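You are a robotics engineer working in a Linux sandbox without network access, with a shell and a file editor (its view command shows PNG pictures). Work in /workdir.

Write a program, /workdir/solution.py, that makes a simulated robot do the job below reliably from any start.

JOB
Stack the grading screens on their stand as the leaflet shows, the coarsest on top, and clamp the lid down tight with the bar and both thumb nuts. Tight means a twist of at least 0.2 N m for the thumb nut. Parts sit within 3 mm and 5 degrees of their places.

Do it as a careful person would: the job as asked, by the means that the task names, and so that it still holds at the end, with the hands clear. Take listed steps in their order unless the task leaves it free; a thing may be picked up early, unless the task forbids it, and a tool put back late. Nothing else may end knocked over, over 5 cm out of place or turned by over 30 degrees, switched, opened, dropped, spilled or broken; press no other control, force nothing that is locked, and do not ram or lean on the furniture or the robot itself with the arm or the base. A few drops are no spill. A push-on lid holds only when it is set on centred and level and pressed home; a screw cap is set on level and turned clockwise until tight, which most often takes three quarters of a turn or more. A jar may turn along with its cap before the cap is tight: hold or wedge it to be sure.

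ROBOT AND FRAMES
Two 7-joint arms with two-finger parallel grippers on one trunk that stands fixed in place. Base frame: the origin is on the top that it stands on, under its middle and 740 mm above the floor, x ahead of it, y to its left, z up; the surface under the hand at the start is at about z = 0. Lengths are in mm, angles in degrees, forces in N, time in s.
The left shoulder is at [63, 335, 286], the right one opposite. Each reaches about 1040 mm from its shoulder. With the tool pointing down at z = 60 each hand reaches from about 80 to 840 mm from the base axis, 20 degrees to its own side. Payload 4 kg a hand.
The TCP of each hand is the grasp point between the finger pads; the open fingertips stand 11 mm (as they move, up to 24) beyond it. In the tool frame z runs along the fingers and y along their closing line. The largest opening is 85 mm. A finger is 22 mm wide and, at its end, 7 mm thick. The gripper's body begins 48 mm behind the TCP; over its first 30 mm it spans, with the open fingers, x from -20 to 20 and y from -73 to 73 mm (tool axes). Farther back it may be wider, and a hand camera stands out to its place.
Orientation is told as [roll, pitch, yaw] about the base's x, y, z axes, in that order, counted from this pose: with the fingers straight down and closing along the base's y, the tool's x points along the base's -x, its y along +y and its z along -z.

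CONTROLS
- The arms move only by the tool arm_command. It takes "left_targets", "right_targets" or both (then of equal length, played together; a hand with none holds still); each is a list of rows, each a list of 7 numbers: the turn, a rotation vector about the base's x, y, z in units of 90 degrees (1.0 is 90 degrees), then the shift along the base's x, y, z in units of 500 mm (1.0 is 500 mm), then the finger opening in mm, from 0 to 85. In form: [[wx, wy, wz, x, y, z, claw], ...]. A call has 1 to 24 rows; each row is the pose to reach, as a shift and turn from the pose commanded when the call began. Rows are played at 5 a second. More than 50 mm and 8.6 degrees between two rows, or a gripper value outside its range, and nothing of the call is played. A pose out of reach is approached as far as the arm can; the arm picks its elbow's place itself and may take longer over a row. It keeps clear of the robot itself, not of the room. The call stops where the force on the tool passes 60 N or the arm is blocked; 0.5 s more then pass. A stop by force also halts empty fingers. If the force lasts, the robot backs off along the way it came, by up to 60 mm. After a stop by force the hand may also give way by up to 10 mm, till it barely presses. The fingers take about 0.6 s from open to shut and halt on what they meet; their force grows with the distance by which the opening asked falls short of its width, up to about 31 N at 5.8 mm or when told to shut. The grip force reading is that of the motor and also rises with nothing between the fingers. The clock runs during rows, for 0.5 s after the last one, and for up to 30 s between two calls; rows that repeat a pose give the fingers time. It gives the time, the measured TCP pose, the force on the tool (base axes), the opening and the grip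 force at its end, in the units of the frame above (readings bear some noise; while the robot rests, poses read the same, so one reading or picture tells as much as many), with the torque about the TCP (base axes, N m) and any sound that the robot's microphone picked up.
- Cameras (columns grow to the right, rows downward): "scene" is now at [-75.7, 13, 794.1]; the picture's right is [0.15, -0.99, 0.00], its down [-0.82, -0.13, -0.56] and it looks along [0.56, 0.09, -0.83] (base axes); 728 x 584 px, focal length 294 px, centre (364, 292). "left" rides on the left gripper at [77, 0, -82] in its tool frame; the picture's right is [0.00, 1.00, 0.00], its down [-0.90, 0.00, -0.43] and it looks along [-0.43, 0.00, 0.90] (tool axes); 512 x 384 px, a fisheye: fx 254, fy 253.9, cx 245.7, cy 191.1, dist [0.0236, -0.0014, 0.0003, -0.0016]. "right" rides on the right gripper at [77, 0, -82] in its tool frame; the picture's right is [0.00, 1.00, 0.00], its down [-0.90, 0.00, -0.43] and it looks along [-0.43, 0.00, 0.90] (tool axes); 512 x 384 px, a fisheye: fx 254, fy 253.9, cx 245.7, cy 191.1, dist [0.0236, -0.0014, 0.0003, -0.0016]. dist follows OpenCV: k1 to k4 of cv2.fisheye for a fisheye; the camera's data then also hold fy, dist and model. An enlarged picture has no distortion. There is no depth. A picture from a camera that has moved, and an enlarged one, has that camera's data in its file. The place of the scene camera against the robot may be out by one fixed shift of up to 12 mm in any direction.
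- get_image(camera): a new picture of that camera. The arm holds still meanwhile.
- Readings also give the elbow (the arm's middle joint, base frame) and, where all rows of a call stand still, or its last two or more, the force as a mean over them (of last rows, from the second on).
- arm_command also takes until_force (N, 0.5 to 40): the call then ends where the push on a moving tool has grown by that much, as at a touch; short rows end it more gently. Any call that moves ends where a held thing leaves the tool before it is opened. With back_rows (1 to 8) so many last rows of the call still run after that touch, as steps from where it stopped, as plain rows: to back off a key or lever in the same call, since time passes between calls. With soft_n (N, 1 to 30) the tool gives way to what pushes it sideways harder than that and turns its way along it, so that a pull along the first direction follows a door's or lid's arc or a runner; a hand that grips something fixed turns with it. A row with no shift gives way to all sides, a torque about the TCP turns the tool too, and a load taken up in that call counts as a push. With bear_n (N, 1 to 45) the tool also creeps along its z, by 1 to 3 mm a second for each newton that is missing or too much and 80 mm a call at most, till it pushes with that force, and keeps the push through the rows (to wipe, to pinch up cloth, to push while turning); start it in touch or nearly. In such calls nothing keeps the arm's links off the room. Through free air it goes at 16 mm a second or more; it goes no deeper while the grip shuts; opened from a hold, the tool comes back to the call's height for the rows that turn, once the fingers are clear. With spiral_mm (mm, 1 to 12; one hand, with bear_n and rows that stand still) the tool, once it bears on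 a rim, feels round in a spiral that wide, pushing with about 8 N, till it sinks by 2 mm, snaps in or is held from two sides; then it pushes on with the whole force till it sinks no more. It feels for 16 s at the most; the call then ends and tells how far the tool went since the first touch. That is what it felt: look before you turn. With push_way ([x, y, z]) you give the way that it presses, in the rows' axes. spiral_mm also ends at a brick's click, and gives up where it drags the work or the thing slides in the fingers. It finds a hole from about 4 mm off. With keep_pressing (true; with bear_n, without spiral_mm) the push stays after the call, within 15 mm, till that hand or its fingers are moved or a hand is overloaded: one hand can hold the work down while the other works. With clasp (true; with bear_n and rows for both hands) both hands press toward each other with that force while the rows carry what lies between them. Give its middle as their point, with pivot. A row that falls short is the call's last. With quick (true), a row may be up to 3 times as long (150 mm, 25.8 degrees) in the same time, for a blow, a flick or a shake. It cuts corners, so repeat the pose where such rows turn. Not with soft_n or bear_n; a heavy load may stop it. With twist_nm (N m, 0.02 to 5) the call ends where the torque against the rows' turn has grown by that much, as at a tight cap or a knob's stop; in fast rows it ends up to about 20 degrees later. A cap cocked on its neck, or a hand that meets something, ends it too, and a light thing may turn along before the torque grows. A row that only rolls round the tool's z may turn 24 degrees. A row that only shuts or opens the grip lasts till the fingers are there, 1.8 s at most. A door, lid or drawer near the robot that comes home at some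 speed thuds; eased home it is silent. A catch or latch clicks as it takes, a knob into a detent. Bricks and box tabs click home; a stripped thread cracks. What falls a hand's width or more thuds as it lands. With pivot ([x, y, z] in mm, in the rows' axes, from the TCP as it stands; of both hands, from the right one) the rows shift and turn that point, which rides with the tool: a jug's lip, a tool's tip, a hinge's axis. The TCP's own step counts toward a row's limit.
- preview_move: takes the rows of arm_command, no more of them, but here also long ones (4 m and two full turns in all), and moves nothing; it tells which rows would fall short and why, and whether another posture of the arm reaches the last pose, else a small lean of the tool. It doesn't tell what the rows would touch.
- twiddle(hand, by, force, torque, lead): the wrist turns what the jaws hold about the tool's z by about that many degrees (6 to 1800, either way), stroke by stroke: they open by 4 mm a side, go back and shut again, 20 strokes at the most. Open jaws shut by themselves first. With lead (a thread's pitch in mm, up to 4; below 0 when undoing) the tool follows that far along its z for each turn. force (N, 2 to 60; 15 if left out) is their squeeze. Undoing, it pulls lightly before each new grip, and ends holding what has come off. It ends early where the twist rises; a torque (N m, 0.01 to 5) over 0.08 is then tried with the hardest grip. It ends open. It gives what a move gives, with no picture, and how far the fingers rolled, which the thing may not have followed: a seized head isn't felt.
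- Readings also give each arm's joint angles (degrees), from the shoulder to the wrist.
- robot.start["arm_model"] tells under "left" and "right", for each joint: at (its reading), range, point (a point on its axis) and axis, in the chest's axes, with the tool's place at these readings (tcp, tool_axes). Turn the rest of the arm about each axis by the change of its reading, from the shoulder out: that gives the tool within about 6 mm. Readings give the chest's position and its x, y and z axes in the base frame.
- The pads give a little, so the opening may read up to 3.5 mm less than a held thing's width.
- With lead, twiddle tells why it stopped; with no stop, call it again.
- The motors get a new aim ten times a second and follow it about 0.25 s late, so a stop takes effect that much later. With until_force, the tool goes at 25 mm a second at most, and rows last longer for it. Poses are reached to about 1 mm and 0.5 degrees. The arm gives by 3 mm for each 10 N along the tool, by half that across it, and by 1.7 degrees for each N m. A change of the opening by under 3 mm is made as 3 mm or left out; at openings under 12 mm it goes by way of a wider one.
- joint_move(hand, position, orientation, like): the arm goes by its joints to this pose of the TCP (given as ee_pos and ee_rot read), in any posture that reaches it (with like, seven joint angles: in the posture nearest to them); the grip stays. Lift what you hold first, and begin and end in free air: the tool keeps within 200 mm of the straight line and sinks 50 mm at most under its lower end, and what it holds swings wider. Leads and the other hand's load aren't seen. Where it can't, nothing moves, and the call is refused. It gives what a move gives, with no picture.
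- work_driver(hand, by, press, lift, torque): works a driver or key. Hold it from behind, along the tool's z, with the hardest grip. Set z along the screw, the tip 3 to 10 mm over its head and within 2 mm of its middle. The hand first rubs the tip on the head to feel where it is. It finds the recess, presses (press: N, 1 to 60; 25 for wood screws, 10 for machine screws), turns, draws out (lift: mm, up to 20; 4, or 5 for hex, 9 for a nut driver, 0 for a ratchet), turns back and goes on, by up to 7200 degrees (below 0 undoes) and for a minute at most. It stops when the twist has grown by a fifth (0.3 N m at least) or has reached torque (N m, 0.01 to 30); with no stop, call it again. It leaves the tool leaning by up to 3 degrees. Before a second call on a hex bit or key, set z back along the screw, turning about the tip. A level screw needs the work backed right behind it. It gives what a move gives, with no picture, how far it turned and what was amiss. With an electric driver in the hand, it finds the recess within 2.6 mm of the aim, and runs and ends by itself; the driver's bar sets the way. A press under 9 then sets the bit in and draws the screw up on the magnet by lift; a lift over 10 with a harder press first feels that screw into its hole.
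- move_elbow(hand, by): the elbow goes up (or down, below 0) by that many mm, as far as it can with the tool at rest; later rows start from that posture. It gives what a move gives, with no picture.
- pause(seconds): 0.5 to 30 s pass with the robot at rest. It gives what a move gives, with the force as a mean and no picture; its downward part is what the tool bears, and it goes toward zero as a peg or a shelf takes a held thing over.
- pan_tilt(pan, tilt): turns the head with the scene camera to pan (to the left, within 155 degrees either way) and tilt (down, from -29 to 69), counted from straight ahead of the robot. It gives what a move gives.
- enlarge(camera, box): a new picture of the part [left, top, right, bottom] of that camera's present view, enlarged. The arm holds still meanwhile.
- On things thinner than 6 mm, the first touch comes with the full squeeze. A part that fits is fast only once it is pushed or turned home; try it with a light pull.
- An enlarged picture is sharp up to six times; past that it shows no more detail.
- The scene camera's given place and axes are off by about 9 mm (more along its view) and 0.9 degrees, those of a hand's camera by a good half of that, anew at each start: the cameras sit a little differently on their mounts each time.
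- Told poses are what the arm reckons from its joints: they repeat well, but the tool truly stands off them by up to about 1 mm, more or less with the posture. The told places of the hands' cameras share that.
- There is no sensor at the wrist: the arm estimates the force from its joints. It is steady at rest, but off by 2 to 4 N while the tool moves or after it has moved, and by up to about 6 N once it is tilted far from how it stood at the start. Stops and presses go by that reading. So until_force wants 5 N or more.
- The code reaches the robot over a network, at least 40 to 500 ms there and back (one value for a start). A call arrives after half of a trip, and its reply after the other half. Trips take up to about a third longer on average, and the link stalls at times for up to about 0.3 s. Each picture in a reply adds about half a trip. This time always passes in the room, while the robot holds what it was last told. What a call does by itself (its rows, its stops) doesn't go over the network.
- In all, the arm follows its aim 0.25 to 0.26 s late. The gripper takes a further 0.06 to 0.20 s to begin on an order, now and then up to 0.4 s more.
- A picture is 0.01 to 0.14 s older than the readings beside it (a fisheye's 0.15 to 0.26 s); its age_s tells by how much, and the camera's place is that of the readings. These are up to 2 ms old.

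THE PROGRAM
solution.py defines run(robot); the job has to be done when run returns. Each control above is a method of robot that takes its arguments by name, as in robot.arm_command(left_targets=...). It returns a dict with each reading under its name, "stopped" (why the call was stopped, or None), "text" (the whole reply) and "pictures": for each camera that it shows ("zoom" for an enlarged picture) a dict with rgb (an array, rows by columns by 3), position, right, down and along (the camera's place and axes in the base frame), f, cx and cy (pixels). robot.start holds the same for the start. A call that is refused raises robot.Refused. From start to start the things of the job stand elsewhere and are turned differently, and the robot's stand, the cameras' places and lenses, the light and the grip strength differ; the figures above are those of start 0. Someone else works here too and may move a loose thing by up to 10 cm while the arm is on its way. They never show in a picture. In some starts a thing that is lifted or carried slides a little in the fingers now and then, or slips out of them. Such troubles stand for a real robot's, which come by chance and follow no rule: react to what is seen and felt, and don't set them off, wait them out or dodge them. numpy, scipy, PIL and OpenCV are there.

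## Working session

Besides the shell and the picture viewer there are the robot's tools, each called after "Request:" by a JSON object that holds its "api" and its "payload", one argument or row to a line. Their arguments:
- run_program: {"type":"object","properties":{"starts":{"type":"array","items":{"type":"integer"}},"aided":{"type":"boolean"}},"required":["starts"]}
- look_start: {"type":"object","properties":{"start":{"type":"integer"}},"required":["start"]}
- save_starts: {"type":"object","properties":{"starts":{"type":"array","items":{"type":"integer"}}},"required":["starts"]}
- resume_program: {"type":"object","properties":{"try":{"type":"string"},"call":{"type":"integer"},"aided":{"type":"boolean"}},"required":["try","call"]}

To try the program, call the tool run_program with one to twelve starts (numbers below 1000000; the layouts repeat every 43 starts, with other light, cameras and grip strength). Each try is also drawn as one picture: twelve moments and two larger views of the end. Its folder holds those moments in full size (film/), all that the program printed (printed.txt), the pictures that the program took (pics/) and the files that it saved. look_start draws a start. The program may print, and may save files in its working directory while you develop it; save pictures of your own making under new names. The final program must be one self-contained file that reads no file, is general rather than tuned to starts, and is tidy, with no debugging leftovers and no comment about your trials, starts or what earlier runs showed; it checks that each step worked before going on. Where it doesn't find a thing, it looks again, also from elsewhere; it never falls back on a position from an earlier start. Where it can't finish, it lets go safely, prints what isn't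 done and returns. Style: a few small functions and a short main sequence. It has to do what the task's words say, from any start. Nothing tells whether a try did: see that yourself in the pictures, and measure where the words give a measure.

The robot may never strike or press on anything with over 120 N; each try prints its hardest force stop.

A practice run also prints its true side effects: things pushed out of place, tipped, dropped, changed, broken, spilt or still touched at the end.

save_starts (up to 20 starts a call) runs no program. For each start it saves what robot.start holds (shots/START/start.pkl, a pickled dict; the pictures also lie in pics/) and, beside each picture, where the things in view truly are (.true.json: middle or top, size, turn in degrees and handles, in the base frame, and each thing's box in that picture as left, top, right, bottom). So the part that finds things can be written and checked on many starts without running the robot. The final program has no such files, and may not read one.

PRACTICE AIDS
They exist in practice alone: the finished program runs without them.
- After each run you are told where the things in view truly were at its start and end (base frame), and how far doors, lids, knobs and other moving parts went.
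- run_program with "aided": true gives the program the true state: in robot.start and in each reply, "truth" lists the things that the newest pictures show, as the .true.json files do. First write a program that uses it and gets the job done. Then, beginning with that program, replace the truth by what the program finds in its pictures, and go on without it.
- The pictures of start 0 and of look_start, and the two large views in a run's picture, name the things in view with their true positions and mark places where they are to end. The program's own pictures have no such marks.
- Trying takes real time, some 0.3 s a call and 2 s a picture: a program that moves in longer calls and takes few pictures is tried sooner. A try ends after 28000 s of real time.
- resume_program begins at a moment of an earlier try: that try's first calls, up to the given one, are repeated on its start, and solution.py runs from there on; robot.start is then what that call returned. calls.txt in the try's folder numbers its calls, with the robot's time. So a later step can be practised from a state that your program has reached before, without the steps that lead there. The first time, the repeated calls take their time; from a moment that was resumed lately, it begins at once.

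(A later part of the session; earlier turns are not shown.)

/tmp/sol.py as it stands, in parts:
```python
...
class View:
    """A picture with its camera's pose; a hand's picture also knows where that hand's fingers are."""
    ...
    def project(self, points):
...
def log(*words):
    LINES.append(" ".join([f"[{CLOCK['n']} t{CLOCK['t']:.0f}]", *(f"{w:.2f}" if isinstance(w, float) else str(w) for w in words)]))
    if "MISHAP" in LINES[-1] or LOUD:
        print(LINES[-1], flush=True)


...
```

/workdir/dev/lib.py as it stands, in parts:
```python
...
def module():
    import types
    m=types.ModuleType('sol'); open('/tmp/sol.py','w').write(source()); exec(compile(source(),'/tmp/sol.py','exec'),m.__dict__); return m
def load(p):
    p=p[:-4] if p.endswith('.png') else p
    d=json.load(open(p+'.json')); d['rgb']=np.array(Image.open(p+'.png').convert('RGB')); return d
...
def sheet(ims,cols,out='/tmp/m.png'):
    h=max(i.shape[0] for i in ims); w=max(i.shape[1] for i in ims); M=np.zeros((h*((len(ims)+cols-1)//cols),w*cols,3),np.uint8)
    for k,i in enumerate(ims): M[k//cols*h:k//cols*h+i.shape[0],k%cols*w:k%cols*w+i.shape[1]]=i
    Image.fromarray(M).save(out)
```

Request:
{"api": "run_program", "payload": {
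  "starts": [3,4,5,6,7,8,9,10,11,12,13,14],
  "aided": true
}}

```text
start 3: the program ran to its end; ended at 1110 s after 303 calls; force stops 0; side effects: none; picture: runs/018_start3/film.png
truly, at the start (base frame, mm): catch pan middle [741.0, -392.0, 16.0], turned -33.0 degrees; blue grading screen middle [392.0, -213.0, 16.0], turned -53.0 degrees; green grading screen middle [680.0, -742.0, 16.0], turned 99.0 degrees; yellow grading screen middle [567.0, -31.0, 16.0], turned 148.0 degrees; red grading screen middle [493.0, -533.0, 16.0], turned 39.0 degrees; screen lid middle [218.0, -175.0, 12.0], turned -95.0 degrees; clamp bar middle [506.0, -152.0, 7.0], turned -39.0 degrees; thumb nut middle [369.0, -377.0, 7.0], turned 45.0 degrees; thumb nut middle [590.0, -499.0, 7.0], turned 39.0 degrees
truly, at the end (base frame, mm): catch pan middle [523.0, -341.0, 32.0], turned -45.0 degrees; blue grading screen middle [522.0, -341.0, 58.0], turned -45.0 degrees; green grading screen middle [522.0, -341.0, 84.0], turned -45.0 degrees; yellow grading screen middle [522.0, -341.0, 110.0], turned -45.0 degrees; red grading screen middle [522.0, -341.0, 136.0], turned -45.0 degrees; screen lid middle [535.0, -328.0, 158.0], turned -125.0 degrees; clamp bar middle [535.0, -329.0, 177.0], turned -45.0 degrees; thumb nut middle [587.0, -380.0, 191.0], turned 24.0 degrees; thumb nut middle [482.0, -276.0, 191.0], turned 131.0 degrees; grading leaflet middle [915.0, -287.0, 133.0], turned -46.0 degrees

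start 4: the program ran to its end; ended at 1183 s after 458 calls; force stops 0; side effects: none; picture: runs/018_start4/film.png
truly, at the start (base frame, mm): catch pan middle [409.0, -225.0, 16.0], turned -100.0 degrees; blue grading screen middle [456.0, 206.0, 16.0], turned 153.0 degrees; green grading screen middle [217.0, -361.0, 16.0], turned -179.0 degrees; yellow grading screen middle [464.0, 15.0, 16.0], turned -12.0 degrees; red grading screen middle [156.0, -123.0, 16.0], turned -158.0 degrees; screen lid middle [213.0, 106.0, 12.0], turned -61.0 degrees; clamp bar middle [636.0, 115.0, 7.0], turned -108.0 degrees; thumb nut middle [211.0, 282.0, 7.0], turned 155.0 degrees; thumb nut middle [358.0, -402.0, 7.0], turned -166.0 degrees; grading leaflet middle [640.0, -250.0, 133.0], turned -90.0 degrees
truly, at the end (base frame, mm): catch pan middle [329.0, -10.0, 32.0], turned -90.0 degrees; blue grading screen middle [329.0, -10.0, 58.0], turned -90.0 degrees; green grading screen middle [329.0, -10.0, 84.0], turned -90.0 degrees; yellow grading screen middle [329.0, -10.0, 110.0], turned -90.0 degrees; red grading screen middle [329.0, -10.0, 136.0], turned -90.0 degrees; screen lid middle [346.0, -10.0, 158.0], turned 59.0 degrees; clamp bar middle [346.0, -10.0, 177.0], turned -90.0 degrees; thumb nut middle [531.0, -153.0, 14.0], turned -2.0 degrees; thumb nut middle [346.0, 64.0, 191.0], turned 161.0 degrees; grading leaflet middle [640.0, -250.0, 133.0], turned -90.0 degrees
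[48 t138] MISHAP pan: the fingers missed the pan
[92 t240] MISHAP blue screen: the blue screen slipped out of the fingers
[148 t365] MISHAP yellow screen: the yellow screen slipped out of the fingers
[332 t940] MISHAP nut: the nut doesn't sit on the stand
[347 t976] MISHAP nut: no hand can take the nut
[354 t984] MISHAP nut: no hand can take the nut
[366 t1009] MISHAP nut: the nut isn't where it was
[374 t1040] MISHAP nut: no hand can take the nut
[381 t1049] MISHAP nut: no hand can take the nut
[388 t1057] MISHAP nut: no hand can take the nut
[395 t1066] MISHAP nut: no hand can take the nut
[406 t1096] MISHAP nut: the nut isn't where it was
[414 t1127] MISHAP nut: no hand can take the nut
[421 t1136] MISHAP nut: no hand can take the nut
[428 t1144] MISHAP nut: no hand can take the nut
[435 t1154] MISHAP nut: no hand can take the nut
[442 t1162] MISHAP nut: no hand can take the nut
[449 t1171] MISHAP nut: no hand can take the nut
[456 t1180] MISHAP nut: no hand can take the nut
Not done: nut, because the nut is not in place.

start 5: the program ran to its end; ended at 965 s after 311 calls; force stops 0; side effects: none; picture: runs/018_start5/film.png
truly, at the start (base frame, mm): catch pan middle [459.0, -145.0, 16.0], turned -90.0 degrees; blue grading screen middle [191.0, 34.0, 16.0], turned 177.0 degrees; green grading screen middle [258.0, -312.0, 16.0], turned -117.0 degrees; yellow grading screen middle [520.0, 324.0, 16.0], turned -149.0 degrees; red grading screen middle [190.0, -124.0, 16.0], turned -98.0 degrees; screen lid middle [350.0, 372.0, 12.0], turned -89.0 degrees; clamp bar middle [483.0, 24.0, 7.0], turned 72.0 degrees; thumb nut middle [484.0, 196.0, 7.0], turned 156.0 degrees; thumb nut middle [388.0, -332.0, 7.0], turned 53.0 degrees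; grading leaflet middle [643.0, -195.0, 133.0], turned -89.0 degrees
truly, at the end (base frame, mm): catch pan middle [329.0, 40.0, 32.0], turned -90.0 degrees; blue grading screen middle [329.0, 40.0, 58.0], turned -90.0 degrees; green grading screen middle [329.0, 40.0, 84.0], turned -90.0 degrees; yellow grading screen middle [329.0, 40.0, 110.0], turned -90.0 degrees; red grading screen middle [329.0, 40.0, 136.0], turned -90.0 degrees; screen lid middle [346.0, 40.0, 158.0], turned -55.0 degrees; clamp bar middle [346.0, 41.0, 177.0], turned 90.0 degrees; thumb nut middle [346.0, -34.0, 191.0], turned 89.0 degrees; thumb nut middle [346.0, 114.0, 191.0], turned 56.0 degrees; grading leaflet middle [643.0, -195.0, 133.0], turned -89.0 degrees
[218 t448] MISHAP nut: the nut slipped out of the fingers

start 6: the program ran to its end; ended at 994 s after 325 calls; force stops 0; side effects: none; picture: runs/018_start6/film.png
truly, at the start (base frame, mm): catch pan middle [170.0, -30.0, 16.0], turned -91.0 degrees; blue grading screen middle [253.0, 204.0, 16.0], turned -99.0 degrees; green grading screen middle [373.0, -310.0, 16.0], turned -80.0 degrees; yellow grading screen middle [513.0, 197.0, 16.0], turned -91.0 degrees; red grading screen middle [259.0, -165.0, 16.0], turned -78.0 degrees; screen lid middle [239.0, 337.0, 12.0], turned 177.0 degrees; clamp bar middle [538.0, 44.0, 7.0], turned -175.0 degrees; thumb nut middle [140.0, 57.0, 7.0], turned -41.0 degrees; thumb nut middle [419.0, -150.0, 7.0], turned 170.0 degrees
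truly, at the end (base frame, mm): catch pan middle [329.0, -10.0, 32.0], turned -90.0 degrees; blue grading screen middle [329.0, -10.0, 58.0], turned -90.0 degrees; green grading screen middle [328.0, -11.0, 84.0], turned -89.0 degrees; yellow grading screen middle [328.0, -10.0, 110.0], turned -90.0 degrees; red grading screen middle [328.0, -10.0, 136.0], turned -90.0 degrees; screen lid middle [346.0, -10.0, 158.0], turned -138.0 degrees; clamp bar middle [346.0, -9.0, 177.0], turned -90.0 degrees; thumb nut middle [346.0, 64.0, 191.0], turned 6.0 degrees; thumb nut middle [346.0, -84.0, 191.0], turned -158.0 degrees; grading leaflet middle [631.0, -240.0, 133.0], turned -91.0 degrees; scrap tray middle [306.0, 490.0, 11.0], turned -90.0 degrees
[198 t417] MISHAP bar: the bar slipped out of the fingers

start 7: the program ran to its end; ended at 999 s after 300 calls; force stops 0; side effects: none; picture: runs/018_start7/film.png
truly, at the start (base frame, mm): catch pan middle [736.0, -379.0, 16.0], turned -116.0 degrees; blue grading screen middle [421.0, -57.0, 16.0], turned -102.0 degrees; green grading screen middle [642.0, -710.0, 16.0], turned -8.0 degrees; yellow grading screen middle [429.0, -382.0, 16.0], turned 69.0 degrees; red grading screen middle [544.0, -549.0, 16.0], turned 95.0 degrees; screen lid middle [319.0, -254.0, 12.0], turned -49.0 degrees; clamp bar middle [598.0, -111.0, 7.0], turned -169.0 degrees; thumb nut middle [480.0, -193.0, 7.0], turned -133.0 degrees; thumb nut middle [909.0, -506.0, 7.0], turned -148.0 degrees; worn ring burr middle [407.0, 223.0, 11.0], turned -45.0 degrees
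truly, at the end (base frame, mm): catch pan middle [522.0, -341.0, 32.0], turned -45.0 degrees; blue grading screen middle [522.0, -341.0, 58.0], turned -45.0 degrees; green grading screen middle [522.0, -340.0, 84.0], turned -45.0 degrees; yellow grading screen middle [522.0, -340.0, 110.0], turned -45.0 degrees; red grading screen middle [522.0, -341.0, 136.0], turned -45.0 degrees; screen lid middle [534.0, -329.0, 158.0], turned -20.0 degrees; clamp bar middle [535.0, -329.0, 177.0], turned -45.0 degrees; thumb nut middle [482.0, -276.0, 191.0], turned 140.0 degrees; thumb nut middle [587.0, -380.0, 191.0], turned -112.0 degrees; grading leaflet middle [912.0, -290.0, 133.0], turned -45.0 degrees

start 8: the program ran to its end; ended at 1096 s after 352 calls; force stops 0; side effects: none; picture: runs/018_start8/film.png
truly, at the start (base frame, mm): catch pan middle [408.0, -195.0, 16.0], turned -90.0 degrees; blue grading screen middle [176.0, 165.0, 16.0], turned 4.0 degrees; green grading screen middle [239.0, -278.0, 16.0], turned 112.0 degrees; yellow grading screen middle [486.0, 203.0, 16.0], turned -67.0 degrees; red grading screen middle [148.0, -63.0, 16.0], turned 159.0 degrees; screen lid middle [198.0, 389.0, 12.0], turned -98.0 degrees; clamp bar middle [508.0, 63.0, 7.0], turned 170.0 degrees; thumb nut middle [335.0, 367.0, 7.0], turned -104.0 degrees; thumb nut middle [284.0, -99.0, 7.0], turned 176.0 degrees; grading leaflet middle [597.0, -209.0, 133.0], turned -91.0 degrees
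truly, at the end (base frame, mm): catch pan middle [279.0, 40.0, 32.0], turned -90.0 degrees; blue grading screen middle [278.0, 40.0, 58.0], turned -90.0 degrees; green grading screen middle [279.0, 40.0, 84.0], turned -90.0 degrees; yellow grading screen middle [279.0, 40.0, 110.0], turned -90.0 degrees; red grading screen middle [279.0, 40.0, 136.0], turned -90.0 degrees; screen lid middle [295.0, 40.0, 158.0], turned -53.0 degrees; clamp bar middle [296.0, 40.0, 177.0], turned -90.0 degrees; thumb nut middle [296.0, 114.0, 191.0], turned -9.0 degrees; thumb nut middle [296.0, -34.0, 191.0], turned -98.0 degrees; grading leaflet middle [597.0, -209.0, 133.0], turned -91.0 degrees; scrap tray middle [256.0, 540.0, 11.0], turned -90.0 degrees
[47 t129] MISHAP pan: the fingers missed the pan

start 9: the program ran to its end; ended at 1034 s after 316 calls; force stops 0; side effects: none; picture: runs/018_start9/film.png
truly, at the start (base frame, mm): catch pan middle [436.0, -189.0, 16.0], turned -90.0 degrees; blue grading screen middle [226.0, 157.0, 16.0], turned 8.0 degrees; green grading screen middle [335.0, -366.0, 16.0], turned 44.0 degrees; yellow grading screen middle [483.0, 267.0, 16.0], turned -98.0 degrees; red grading screen middle [139.0, -65.0, 16.0], turned -18.0 degrees; screen lid middle [223.0, 325.0, 12.0], turned 13.0 degrees; clamp bar middle [505.0, 134.0, 7.0], turned -177.0 degrees; thumb nut middle [363.0, 220.0, 7.0], turned 71.0 degrees; thumb nut middle [469.0, -82.0, 7.0], turned -136.0 degrees; grading leaflet middle [646.0, -263.0, 133.0], turned -89.0 degrees
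truly, at the end (base frame, mm): catch pan middle [328.0, -10.0, 32.0], turned -90.0 degrees; blue grading screen middle [328.0, -10.0, 58.0], turned -90.0 degrees; green grading screen middle [329.0, -10.0, 84.0], turned -90.0 degrees; yellow grading screen middle [329.0, -10.0, 110.0], turned -90.0 degrees; red grading screen middle [329.0, -10.0, 136.0], turned -90.0 degrees; screen lid middle [346.0, -10.0, 158.0], turned 10.0 degrees; clamp bar middle [346.0, -10.0, 177.0], turned 90.0 degrees; thumb nut middle [346.0, 64.0, 191.0], turned 161.0 degrees; thumb nut middle [346.0, -84.0, 191.0], turned -80.0 degrees; grading leaflet middle [646.0, -263.0, 133.0], turned -89.0 degrees; scrap tray middle [306.0, 490.0, 11.0], turned -90.0 degrees
[173 t416] MISHAP lid: the lid slipped out of the fingers

start 10: the program ran to its end; ended at 1089 s after 331 calls; force stops 0; side effects: none; picture: runs/018_start10/film.png
truly, at the start (base frame, mm): catch pan middle [403.0, -160.0, 16.0], turned -95.0 degrees; blue grading screen middle [128.0, 124.0, 16.0], turned 142.0 degrees; green grading screen middle [229.0, -317.0, 16.0], turned -69.0 degrees; yellow grading screen middle [503.0, 235.0, 16.0], turned 64.0 degrees; red grading screen middle [174.0, -136.0, 16.0], turned -106.0 degrees; screen lid middle [374.0, 399.0, 12.0], turned -173.0 degrees; clamp bar middle [510.0, 73.0, 7.0], turned 165.0 degrees; thumb nut middle [311.0, 232.0, 7.0], turned -7.0 degrees; thumb nut middle [422.0, -386.0, 7.0], turned 129.0 degrees; grading leaflet middle [595.0, -195.0, 133.0], turned -89.0 degrees
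truly, at the end (base frame, mm): catch pan middle [279.0, 40.0, 32.0], turned -90.0 degrees; blue grading screen middle [280.0, 40.0, 58.0], turned -90.0 degrees; green grading screen middle [280.0, 40.0, 84.0], turned -90.0 degrees; yellow grading screen middle [280.0, 39.0, 110.0], turned -90.0 degrees; red grading screen middle [279.0, 40.0, 136.0], turned -90.0 degrees; screen lid middle [296.0, 40.0, 158.0], turned -142.0 degrees; clamp bar middle [296.0, 40.0, 177.0], turned -90.0 degrees; thumb nut middle [296.0, 114.0, 191.0], turned 57.0 degrees; thumb nut middle [296.0, -34.0, 191.0], turned 0.0 degrees; scrap tray middle [256.0, 540.0, 11.0], turned -90.0 degrees; grading leaflet middle [595.0, -195.0, 133.0], turned -89.0 degrees; hopper lid middle [416.0, 680.0, 14.0], turned -90.0 degrees; burr nut middle [226.0, 720.0, 7.0], turned -90.0 degrees
[267 t787] MISHAP nut: the nut slipped out of the fingers

start 11: the program ran to its end; ended at 1038 s after 325 calls; force stops 0; side effects: none; picture: runs/018_start11/film.png
truly, at the start (base frame, mm): catch pan middle [459.0, -195.0, 16.0], turned -90.0 degrees; blue grading screen middle [281.0, 168.0, 16.0], turned -96.0 degrees; green grading screen middle [229.0, -307.0, 16.0], turned -51.0 degrees; yellow grading screen middle [523.0, 222.0, 16.0], turned 41.0 degrees; red grading screen middle [184.0, -72.0, 16.0], turned -106.0 degrees; screen lid middle [253.0, 311.0, 12.0], turned -89.0 degrees; clamp bar middle [534.0, 32.0, 7.0], turned -18.0 degrees; thumb nut middle [399.0, 182.0, 7.0], turned -73.0 degrees; thumb nut middle [326.0, -141.0, 7.0], turned -141.0 degrees; grading leaflet middle [640.0, -250.0, 133.0], turned -90.0 degrees
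truly, at the end (base frame, mm): catch pan middle [328.0, -10.0, 32.0], turned -90.0 degrees; blue grading screen middle [328.0, -10.0, 58.0], turned -90.0 degrees; green grading screen middle [329.0, -10.0, 84.0], turned -90.0 degrees; yellow grading screen middle [328.0, -10.0, 110.0], turned -90.0 degrees; red grading screen middle [328.0, -10.0, 136.0], turned -90.0 degrees; screen lid middle [346.0, -10.0, 158.0], turned -59.0 degrees; clamp bar middle [346.0, -10.0, 177.0], turned -90.0 degrees; thumb nut middle [346.0, 64.0, 191.0], turned -177.0 degrees; thumb nut middle [346.0, -84.0, 191.0], turned -97.0 degrees; grading leaflet middle [640.0, -250.0, 133.0], turned -90.0 degrees; scrap tray middle [306.0, 490.0, 11.0], turned -90.0 degrees

start 12: the program ran to its end; ended at 1102 s after 435 calls; force stops 0; side effects: none; picture: runs/018_start12/film.png
truly, at the start (base frame, mm): catch pan middle [403.0, -396.0, 16.0], turned -108.0 degrees; blue grading screen middle [173.0, -46.0, 16.0], turned 78.0 degrees; green grading screen middle [346.0, -564.0, 16.0], turned 109.0 degrees; yellow grading screen middle [497.0, 0.0, 16.0], turned 174.0 degrees; red grading screen middle [226.0, -391.0, 16.0], turned 166.0 degrees; screen lid middle [301.0, 137.0, 12.0], turned 161.0 degrees; clamp bar middle [511.0, -157.0, 7.0], turned 36.0 degrees; thumb nut middle [387.0, -77.0, 7.0], turned 89.0 degrees; thumb nut middle [157.0, -561.0, 7.0], turned 85.0 degrees; grading leaflet middle [640.0, -450.0, 133.0], turned -90.0 degrees; worn ring burr middle [646.0, 270.0, 11.0], turned -90.0 degrees
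truly, at the end (base frame, mm): catch pan middle [329.0, -210.0, 32.0], turned -90.0 degrees; blue grading screen middle [329.0, -210.0, 58.0], turned -90.0 degrees; green grading screen middle [328.0, -210.0, 84.0], turned -90.0 degrees; yellow grading screen middle [329.0, -210.0, 110.0], turned -90.0 degrees; red grading screen middle [328.0, -210.0, 136.0], turned -90.0 degrees; screen lid middle [346.0, -210.0, 158.0], turned -124.0 degrees; clamp bar middle [346.0, -211.0, 177.0], turned 90.0 degrees; thumb nut middle [346.0, -136.0, 191.0], turned -12.0 degrees; thumb nut middle [454.0, -325.0, 14.0], turned -136.0 degrees; grading leaflet middle [640.0, -450.0, 133.0], turned -90.0 degrees
[118 t314] MISHAP yellow screen: the yellow screen slipped out of the fingers
[288 t855] MISHAP nut: the nut doesn't sit on the stand
[307 t903] MISHAP nut: the nut slipped out of the fingers
[313 t910] MISHAP nut: the nut isn't where it was
[323 t925] MISHAP nut: the nut isn't where it was
[330 t936] MISHAP nut: the nut isn't where it was
[337 t947] MISHAP nut: the nut isn't where it was
[344 t958] MISHAP nut: the nut isn't where it was
[354 t976] MISHAP nut: the fingers missed the nut
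[360 t984] MISHAP nut: the nut isn't where it was
[371 t1001] MISHAP nut: the nut isn't where it was
[382 t1018] MISHAP nut: the nut isn't where it was
[393 t1035] MISHAP nut: the nut isn't where it was
[404 t1052] MISHAP nut: the nut isn't where it was
[411 t1063] MISHAP nut: the nut isn't where it was
[422 t1080] MISHAP nut: the nut isn't where it was
[433 t1098] MISHAP nut: the nut isn't where it was
Not done: nut, because the nut is not in place.

start 13: the program ran to its end; ended at 1015 s after 324 calls; force stops 0; side effects: none; picture: runs/018_start13/film.png
truly, at the start (base frame, mm): catch pan middle [453.0, -212.0, 16.0], turned -94.0 degrees; blue grading screen middle [216.0, 124.0, 16.0], turned -56.0 degrees; green grading screen middle [214.0, -344.0, 16.0], turned 21.0 degrees; yellow grading screen middle [477.0, 200.0, 16.0], turned 71.0 degrees; red grading screen middle [151.0, -88.0, 16.0], turned 150.0 degrees; screen lid middle [211.0, 331.0, 12.0], turned 39.0 degrees; clamp bar middle [472.0, -1.0, 7.0], turned -90.0 degrees; thumb nut middle [410.0, 362.0, 7.0], turned -22.0 degrees; thumb nut middle [431.0, -395.0, 7.0], turned -146.0 degrees; grading leaflet middle [642.0, -250.0, 133.0], turned -91.0 degrees
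truly, at the end (base frame, mm): catch pan middle [329.0, -10.0, 32.0], turned -90.0 degrees; blue grading screen middle [329.0, -10.0, 58.0], turned -90.0 degrees; green grading screen middle [328.0, -10.0, 84.0], turned -90.0 degrees; yellow grading screen middle [328.0, -11.0, 110.0], turned -90.0 degrees; red grading screen middle [328.0, -10.0, 136.0], turned -90.0 degrees; screen lid middle [346.0, -10.0, 158.0], turned 118.0 degrees; clamp bar middle [346.0, -10.0, 177.0], turned -90.0 degrees; thumb nut middle [346.0, 64.0, 191.0], turned -113.0 degrees; thumb nut middle [346.0, -84.0, 191.0], turned -134.0 degrees; grading leaflet middle [642.0, -250.0, 133.0], turned -91.0 degrees; scrap tray middle [306.0, 490.0, 11.0], turned -90.0 degrees
[180 t420] MISHAP lid: the lid slipped out of the fingers

start 14: the program ran to its end; ended at 1079 s after 341 calls; force stops 0; side effects: none; picture: runs/018_start14/film.png
truly, at the start (base frame, mm): catch pan middle [427.0, -275.0, 16.0], turned 9.0 degrees; blue grading screen middle [268.0, 192.0, 16.0], turned 85.0 degrees; green grading screen middle [268.0, -325.0, 16.0], turned 157.0 degrees; yellow grading screen middle [526.0, 211.0, 16.0], turned -27.0 degrees; red grading screen middle [161.0, -4.0, 16.0], turned -153.0 degrees; screen lid middle [305.0, 335.0, 12.0], turned 104.0 degrees; clamp bar middle [473.0, -64.0, 7.0], turned -97.0 degrees; thumb nut middle [407.0, 148.0, 7.0], turned 171.0 degrees; thumb nut middle [319.0, -158.0, 7.0], turned 103.0 degrees; grading leaflet middle [620.0, -246.0, 133.0], turned -91.0 degrees
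truly, at the end (base frame, mm): catch pan middle [328.0, -10.0, 32.0], turned -90.0 degrees; blue grading screen middle [328.0, -10.0, 58.0], turned -90.0 degrees; green grading screen middle [328.0, -10.0, 84.0], turned -90.0 degrees; yellow grading screen middle [328.0, -10.0, 110.0], turned -90.0 degrees; red grading screen middle [328.0, -10.0, 136.0], turned -90.0 degrees; screen lid middle [346.0, -9.0, 158.0], turned 74.0 degrees; clamp bar middle [346.0, -10.0, 177.0], turned 90.0 degrees; thumb nut middle [346.0, 64.0, 191.0], turned 86.0 degrees; thumb nut middle [346.0, -84.0, 191.0], turned -111.0 degrees; grading leaflet middle [620.0, -246.0, 133.0], turned -91.0 degrees
```

```bash
cd /workdir; for s in 4 12; do echo == $s; awk '/STEP 8/{f=1} f' runs/018_start$s/log.txt | cut -c1-200 | head -$((s==4?16:42)); done; echo; grep -h -B1 -A1 "STOP" runs/018_*/log.txt | grep STOP | cut -c1-120
```

```text
== 4
[307 t873] STEP 8 nut
[307 t873] take nut right True -2.80 (210.1 280.9 25.4 | 105.0 0.0 0.0) (345.0 -83.8 209.9 | -180.0 0.0 0.1)
[311 t878] inspect nut True (210.7 281.7 4.2 | 0.0 0.8 2.4) 0.97 0.91 False
[314 t886] gripped 27.60 (-0.2 -0.2 -0.1 | -0.1 -0.1 0.0)
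[320 t899] hold (2.9 -0.4 -5.5 | 0.0 0.0 -0.0) 0.98
[324 t904] hold (0.6 -0.0 -0.8 | 0.0 0.0 -0.0) 0.96
[326 t908] down (-0.1 0.1 9.8 | -0.3 -0.0 -0.1) 1.80 [2.4 0.7 1. ]
[327 t932]   HEARD thud
[327 t932] twiddle the grip shut on nothing 190.00 (349.5 -84.0 223.0 | 169.9 0.2 0.0) [ 78.7  18.8  50.3 106.9 -16.3  61.7 -32.3]
[332 t940] check nut False (-0.0 -0.0 -10.8 | 0.0 -0.0 0.0) 0.45
[332 t940] MISHAP nut: the nut doesn't sit on the stand
[347 t976] MISHAP nut: no hand can take the nut
[354 t984] MISHAP nut: no hand can take the nut
[361 t993] take nut right False -33.60 (516.3 -152.5 27.1 | 0.0 -40.0 0.0) (459.4 -139.9 27.1 | 60.0 -40.0 -0.0)
[366 t1009] inspect nut False (529.3 -149.4 0.0 | 0.0 0.0 -0.0) 0.71 0.52 False
[366 t1009] MISHAP nut: the nut isn't where it was
== 12
[262 t775] STEP 8 nut
[262 t775] take nut right False -4.10 (164.8 -557.9 27.0 | 120.0 -10.0 0.0) (306.3 -373.4 27.0 | 90.0 -10.0 0.0)
[268 t787] inspect nut True (157.5 -562.1 2.6 | 0.0 1.3 2.0) 0.96 0.83 False
[271 t795] gripped 27.50 (-0.2 0.5 -0.1 | 0.1 0.1 -0.1)
[276 t804] hold (3.3 0.3 -5.1 | 0.0 0.0 -0.0) 0.92
[280 t809] hold (0.7 0.0 -0.8 | -0.0 0.0 0.0) 0.91
[282 t813] down (-0.8 -0.2 9.2 | -0.1 0.1 0.1) 1.20 [0.9 0.3 1.1]
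[283 t848]   HEARD thud
[283 t848] twiddle the grip shut on nothing 320.00 (350.1 -282.7 220.9 | -140.6 0.1 -0.6) [ -2.5   5.1 -11.8 118.9   0.6  56.4  29.8]
[288 t855] check nut False (-0.0 -0.0 -3.7 | 0.0 -0.0 -0.0) 0.31
[288 t855] MISHAP nut: the nut doesn't sit on the stand
[298 t881] take nut right True 0.00 (443.8 -305.2 25.4 | 150.0 0.0 0.0) (346.4 -284.3 208.5 | -180.0 -0.1 -0.1)
[303 t894] inspect nut True (447.7 -306.8 -0.0 | 0.0 -0.0 0.0) 0.59 0.60 False
[306 t901] gripped 30.70 (0.1 0.0 0.1 | 0.1 -0.1 0.1)
[307 t903]   STOP arm_command stopped in row 4 (right hand): the held thing left the tool; the commanded pose is now the measured one
[307 t903] MISHAP nut: the nut slipped out of the fingers
[309 t906] take nut right True -0.50 (448.1 -306.6 25.4 | 150.1 0.0 0.0) (346.4 -284.3 208.5 | -180.0 -0.1 -0.1)
[313 t910] inspect nut True (451.1 -324.8 -0.0 | -0.0 -0.0 0.0) 0.60 0.41 False
[313 t910] MISHAP nut: the nut isn't where it was
[320 t920] take nut right True 0.00 (451.3 -322.6 25.4 | 135.0 0.0 0.0) (346.4 -284.3 208.5 | -180.0 -0.1 -0.1)
[323 t925] inspect nut False (451.3 -322.2 -0.0 | -0.0 -0.0 -0.0) 0.72 0.49 False
[323 t925] MISHAP nut: the nut isn't where it was
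[327 t931] take nut right True 0.00 (453.8 -325.0 25.4 | 135.0 0.0 0.0) (346.4 -284.3 208.5 | -180.0 -0.1 -0.1)
[330 t936] inspect nut False (453.4 -326.6 -0.0 | 0.0 -0.0 -0.0) 0.59 0.51 False
[330 t936] MISHAP nut: the nut isn't where it was
[334 t942] take nut right True 0.00 (453.8 -325.0 25.4 | 135.0 0.0 0.0) (346.4 -284.3 208.5 | -180.0 -0.1 -0.1)
[337 t947] inspect nut False (453.8 -325.2 0.0 | -0.0 0.0 0.0) 0.61 0.64 False
[337 t947] MISHAP nut: the nut isn't where it was
[341 t953] take nut right True 0.00 (453.8 -325.0 25.4 | 135.0 0.0 0.0) (346.4 -284.3 208.5 | -180.0 -0.1 -0.1)
[344 t958] inspect nut False (452.6 -326.0 -0.0 | -0.0 -0.0 0.0) 0.61 0.63 False
[344 t958] MISHAP nut: the nut isn't where it was
[348 t964] take nut right True 0.00 (453.8 -325.0 25.4 | 135.0 0.0 0.0) (346.4 -284.3 208.5 | -180.0 -0.1 -0.1)
[351 t969] inspect nut True (451.4 -322.5 -0.0 | 0.0 0.0 -0.0) 0.58 0.52 False
[354 t976] gripped 13.90 (0.3 -0.2 -0.1 | -0.2 0.2 0.1)
[354 t976] MISHAP nut: the fingers missed the nut
[356 t980] take nut right True 0.00 (451.4 -322.5 25.4 | 135.0 0.0 0.0) (346.4 -284.3 208.5 | -180.0 -0.1 -0.1)
[360 t984] inspect nut False (453.4 -320.1 -0.0 | 0.0 0.0 -0.0) 0.58 0.40 False
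[360 t984] MISHAP nut: the nut isn't where it was
[367 t994] take nut right True 0.00 (453.8 -322.6 25.4 | 135.0 0.0 0.0) (346.4 -284.3 208.5 | -180.0 -0.1 -0.1)
[371 t1001] inspect nut False (457.3 -325.0 -0.0 | 0.0 -0.0 0.0) 0.73 0.55 False
[371 t1001] MISHAP nut: the nut isn't where it was
[378 t1011] take nut right True 0.00 (453.8 -325.1 25.4 | 135.0 0.0 0.0) (346.4 -284.3 208.5 | -180.0 -0.1 -0.1)

[267 t787]   STOP arm_command stopped in row 6 (right hand): the held thing left the tool; the commanded pose is now the
[118 t314]   STOP arm_command stopped in row 6 (left hand): the held thing left the tool; the commanded pose is now the 
[307 t903]   STOP arm_command stopped in row 4 (right hand): the held thing left the tool; the commanded pose is now the
[180 t420]   STOP arm_command stopped in row 5 (right hand): the held thing left the tool; the commanded pose is now the
[92 t240]   STOP arm_command stopped in row 7 (left hand): the held thing left the tool; the commanded pose is now the m
[148 t365]   STOP arm_command stopped in row 5 (left hand): the held thing left the tool; the commanded pose is now the 
[218 t448]   STOP arm_command stopped in row 7 (left hand): the held thing left the tool; the commanded pose is now the 
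[198 t417]   STOP arm_command stopped in row 5 (left hand): the held thing left the tool; the commanded pose is now the 
[173 t416]   STOP arm_command stopped in row 6 (right hand): the held thing left the tool; the commanded pose is now the
```

```bash
cd /workdir; python - <<'E'
import glob,re,numpy as np,collections
D=collections.defaultdict(list)
for f in sorted(glob.glob('runs/018_*/log.txt')):
    step=None; prev=''
    for l in open(f):
        w=l.split()
        if w[2]=='STEP': step=w[4]
        if w[2]=='down': D[step].append(float(re.search(r'\) (\S+)',l).group(1)))
        if w[2] in('spiral',): print(f,l[:100])
        if w[2]=='inspect':
            v=re.search(r'\((.*?)\|',l).group(1).split()
            if abs(float(v[2]))>.1: print(f[5:17],l.strip())
        if w[2]=='hold':
            v=[float(x) for x in re.search(r'\((.*?)\)',l).group(1).replace('|','').split()]
            if max(map(abs,v[:3]))>2 or max(map(abs,v[3:]))>3 or float(w[-1])<.7: print(f[5:17],step,l.strip())
        if w[2]=='calibrated' and float(w[-1])<.9: print(f[5:17],l.strip())
for k,v in D.items(): print(k,v)
E
cat > /tmp/t.py <<'E'
import sys; sys.path.insert(0,'/workdir/dev')
from lib import *
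import cv2
m=module()
ims=[]
for run,calls in (('018_start12',(303,313,323,330,351,371)),('018_start4',(366,406))):
    R=pickle.load(open(f'/workdir/runs/{run}/record.pkl','rb')); pics=sorted(p for p in glob.glob(f'/workdir/runs/{run}/pics/*.png') if '/000' not in p)
    G=[r for r in R if r[1]=='get_image']
    for r,p in zip(G,pics):
        if r[0] in calls:
            v=m.View(load(p)); t=[t for t in r[3]['truth'] if t['name']=='thumb nut' and t['centre'][2]<50][0]; print(run,r[0],p[-16:],t)
            c=v.project(np.array(t['centre'])); k=5
            ims.append(cv2.warpAffine(v.picture['rgb'],np.array([[k,0,200-k*c[0]],[0,k,200-k*c[1]]],float),(400,400),flags=cv2.INTER_CUBIC))
sheet(ims,4)
E
python /tmp/t.py
```

```text
018_start10/ pan [54 t149] hold (1.3 0.0 -5.5 | -0.0 -1.3 -0.1) 0.83
018_start10/ lid [175 t406] hold (0.0 -0.2 -2.1 | 0.0 0.3 -0.1) 0.84
018_start10/ bar [201 t469] hold (0.4 0.0 -3.2 | -0.0 -0.1 -0.0) 0.92
018_start12/ lid [184 t457] hold (1.6 0.2 -2.4 | 0.0 -1.0 0.0) 0.78
018_start12/ bar [208 t499] hold (0.2 0.2 -4.7 | -0.0 -0.4 -0.0) 0.87
018_start12/ [268 t787] inspect nut True (157.5 -562.1 2.6 | 0.0 1.3 2.0) 0.96 0.83 False
018_start12/ nut [276 t804] hold (3.3 0.3 -5.1 | 0.0 0.0 -0.0) 0.92
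018_start13/ green [102 t252] hold (1.7 -0.0 -5.9 | 0.0 -0.6 0.1) 0.90
018_start13/ green [106 t261] hold (1.0 -0.1 -4.3 | 0.1 -2.1 0.1) 0.77
018_start13/ yellow [132 t325] hold (0.4 -0.2 -2.1 | 0.0 -0.6 0.0) 0.94
018_start13/ lid [194 t447] hold (2.3 -0.1 -3.4 | -0.0 -0.3 0.0) 0.89
018_start14/ [99 t270] inspect green screen True (261.3 -341.3 1.1 | 67.1 -0.5 0.0) 0.89 0.86 False
018_start14/ [179 t434] inspect lid True (304.8 334.6 -1.4 | -0.0 0.1 -0.0) 0.90 0.95 False
018_start14/ [288 t813] inspect nut True (317.8 -160.2 5.5 | 0.0 -0.1 0.3) 0.90 0.93 False
018_start4/l blue [105 t271] hold (1.5 0.0 -7.5 | 0.0 -5.6 0.0) 0.91
018_start4/l bar [251 t588] hold (0.6 -0.1 -3.3 | -0.2 0.2 -0.0) 0.92
018_start4/l [311 t878] inspect nut True (210.7 281.7 4.2 | 0.0 0.8 2.4) 0.97 0.91 False
018_start4/l nut [320 t899] hold (2.9 -0.4 -5.5 | 0.0 0.0 -0.0) 0.98
018_start5/l red [149 t329] hold (0.8 0.1 -2.7 | -0.0 -1.3 0.0) 0.95
018_start5/l lid [174 t377] hold (0.2 -0.0 -2.6 | 0.0 -0.7 0.0) 0.87
018_start6/l yellow [125 t288] hold (1.0 -0.2 -5.8 | -0.1 -3.3 0.0) 0.93
018_start7/l nut [268 t770] hold (2.2 0.1 -2.5 | -0.0 0.0 -0.0) 0.95
018_start9/l pan [53 t152] hold (2.3 -0.5 -8.4 | 0.1 -5.1 0.1) 0.86
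018_start9/l yellow [129 t325] hold (0.4 -0.1 -6.0 | 0.0 -4.2 0.1) 0.93
018_start9/l [143 t352] inspect red screen True (144.4 -50.1 -1.2 | -108.7 -0.5 -0.2) 0.85 0.84 False
018_start9/l lid [187 t441] hold (0.3 -0.5 -2.7 | -0.0 -0.6 0.0) 0.87
pan [-0.2, 0.6, 2.3, 2.2, 2.4, 2.0, -0.4, 2.1, 2.5, 1.6, 0.1, 0.4]
blue [2.1, 2.0, 1.8, -0.8, 1.9, 2.4, 1.3, 0.1, 2.1, 1.7, 2.0, 2.3]
green [2.3, -0.2, 2.1, -0.6, 2.0, 2.3, 2.0, 1.8, -0.0, -0.7, -0.0, 0.2]
yellow [2.1, 2.0, 0.5, 2.4, 1.8, 2.1, 1.0, 2.0, 1.5, -1.2, -0.2, 0.8]
red [-0.7, 2.1, 2.1, 1.9, 2.4, 2.5, -0.7, -0.4, 2.1, 1.5, -0.3, -0.6]
lid [-0.9, -0.7, -1.2, -0.8, -0.8, -0.8, -0.9, -0.9, -1.1, -1.1, -0.5, -0.7]
bar [0.1, -0.4, -0.4, -0.2, 0.3, -0.1, 0.1, -0.6, -0.0, -0.6, 0.5, 0.4]
nut [0.3, 0.8, -1.1, 0.1, -0.3, 1.2, 0.2, 0.8, 0.0, 0.2, 0.6, 0.2, -1.1, 1.8, 0.4, 0.1, 0.1, 0.3, -1.3, 0.9, 0.8, 0.4, 0.3, 0.9]
018_start12 303 cs/347_right.png {'name': 'thumb nut', 'centre': [449.0, -305.0, 14.0], 'size': [27.0, 27.0, 14.0], 'yaw': -89.0, 'tilt': 90, 'foot_top_z': [-3.0, 31.0]}
018_start12 313 cs/358_right.png {'name': 'thumb nut', 'centre': [452.0, -324.0, 14.0], 'size': [27.0, 27.0, 14.0], 'yaw': 97.0, 'tilt': 90, 'foot_top_z': [-1.0, 29.0]}
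018_start12 323 cs/368_right.png {'name': 'thumb nut', 'centre': [452.0, -324.0, 14.0], 'size': [27.0, 27.0, 14.0], 'yaw': 97.0, 'tilt': 90, 'foot_top_z': [-1.0, 29.0]}
018_start12 330 cs/375_right.png {'name': 'thumb nut', 'centre': [452.0, -324.0, 14.0], 'size': [27.0, 27.0, 14.0], 'yaw': 97.0, 'tilt': 90, 'foot_top_z': [-1.0, 29.0]}
018_start12 351 cs/396_right.png {'name': 'thumb nut', 'centre': [452.0, -324.0, 14.0], 'size': [27.0, 27.0, 14.0], 'yaw': 97.0, 'tilt': 90, 'foot_top_z': [-1.0, 29.0]}
018_start12 371 cs/416_right.png {'name': 'thumb nut', 'centre': [454.0, -325.0, 14.0], 'size': [27.0, 27.0, 14.0], 'yaw': -136.0, 'tilt': 90, 'foot_top_z': [0.0, 27.0]}
018_start4 366 cs/413_right.png {'name': 'thumb nut', 'centre': [531.0, -153.0, 14.0], 'size': [27.0, 27.0, 14.0], 'yaw': -2.0, 'tilt': 90, 'foot_top_z': [-5.0, 33.0]}
018_start4 406 cs/453_right.png {'name': 'thumb nut', 'centre': [531.0, -153.0, 14.0], 'size': [27.0, 27.0, 14.0], 'yaw': -2.0, 'tilt': 90, 'foot_top_z': [-5.0, 33.0]}
```

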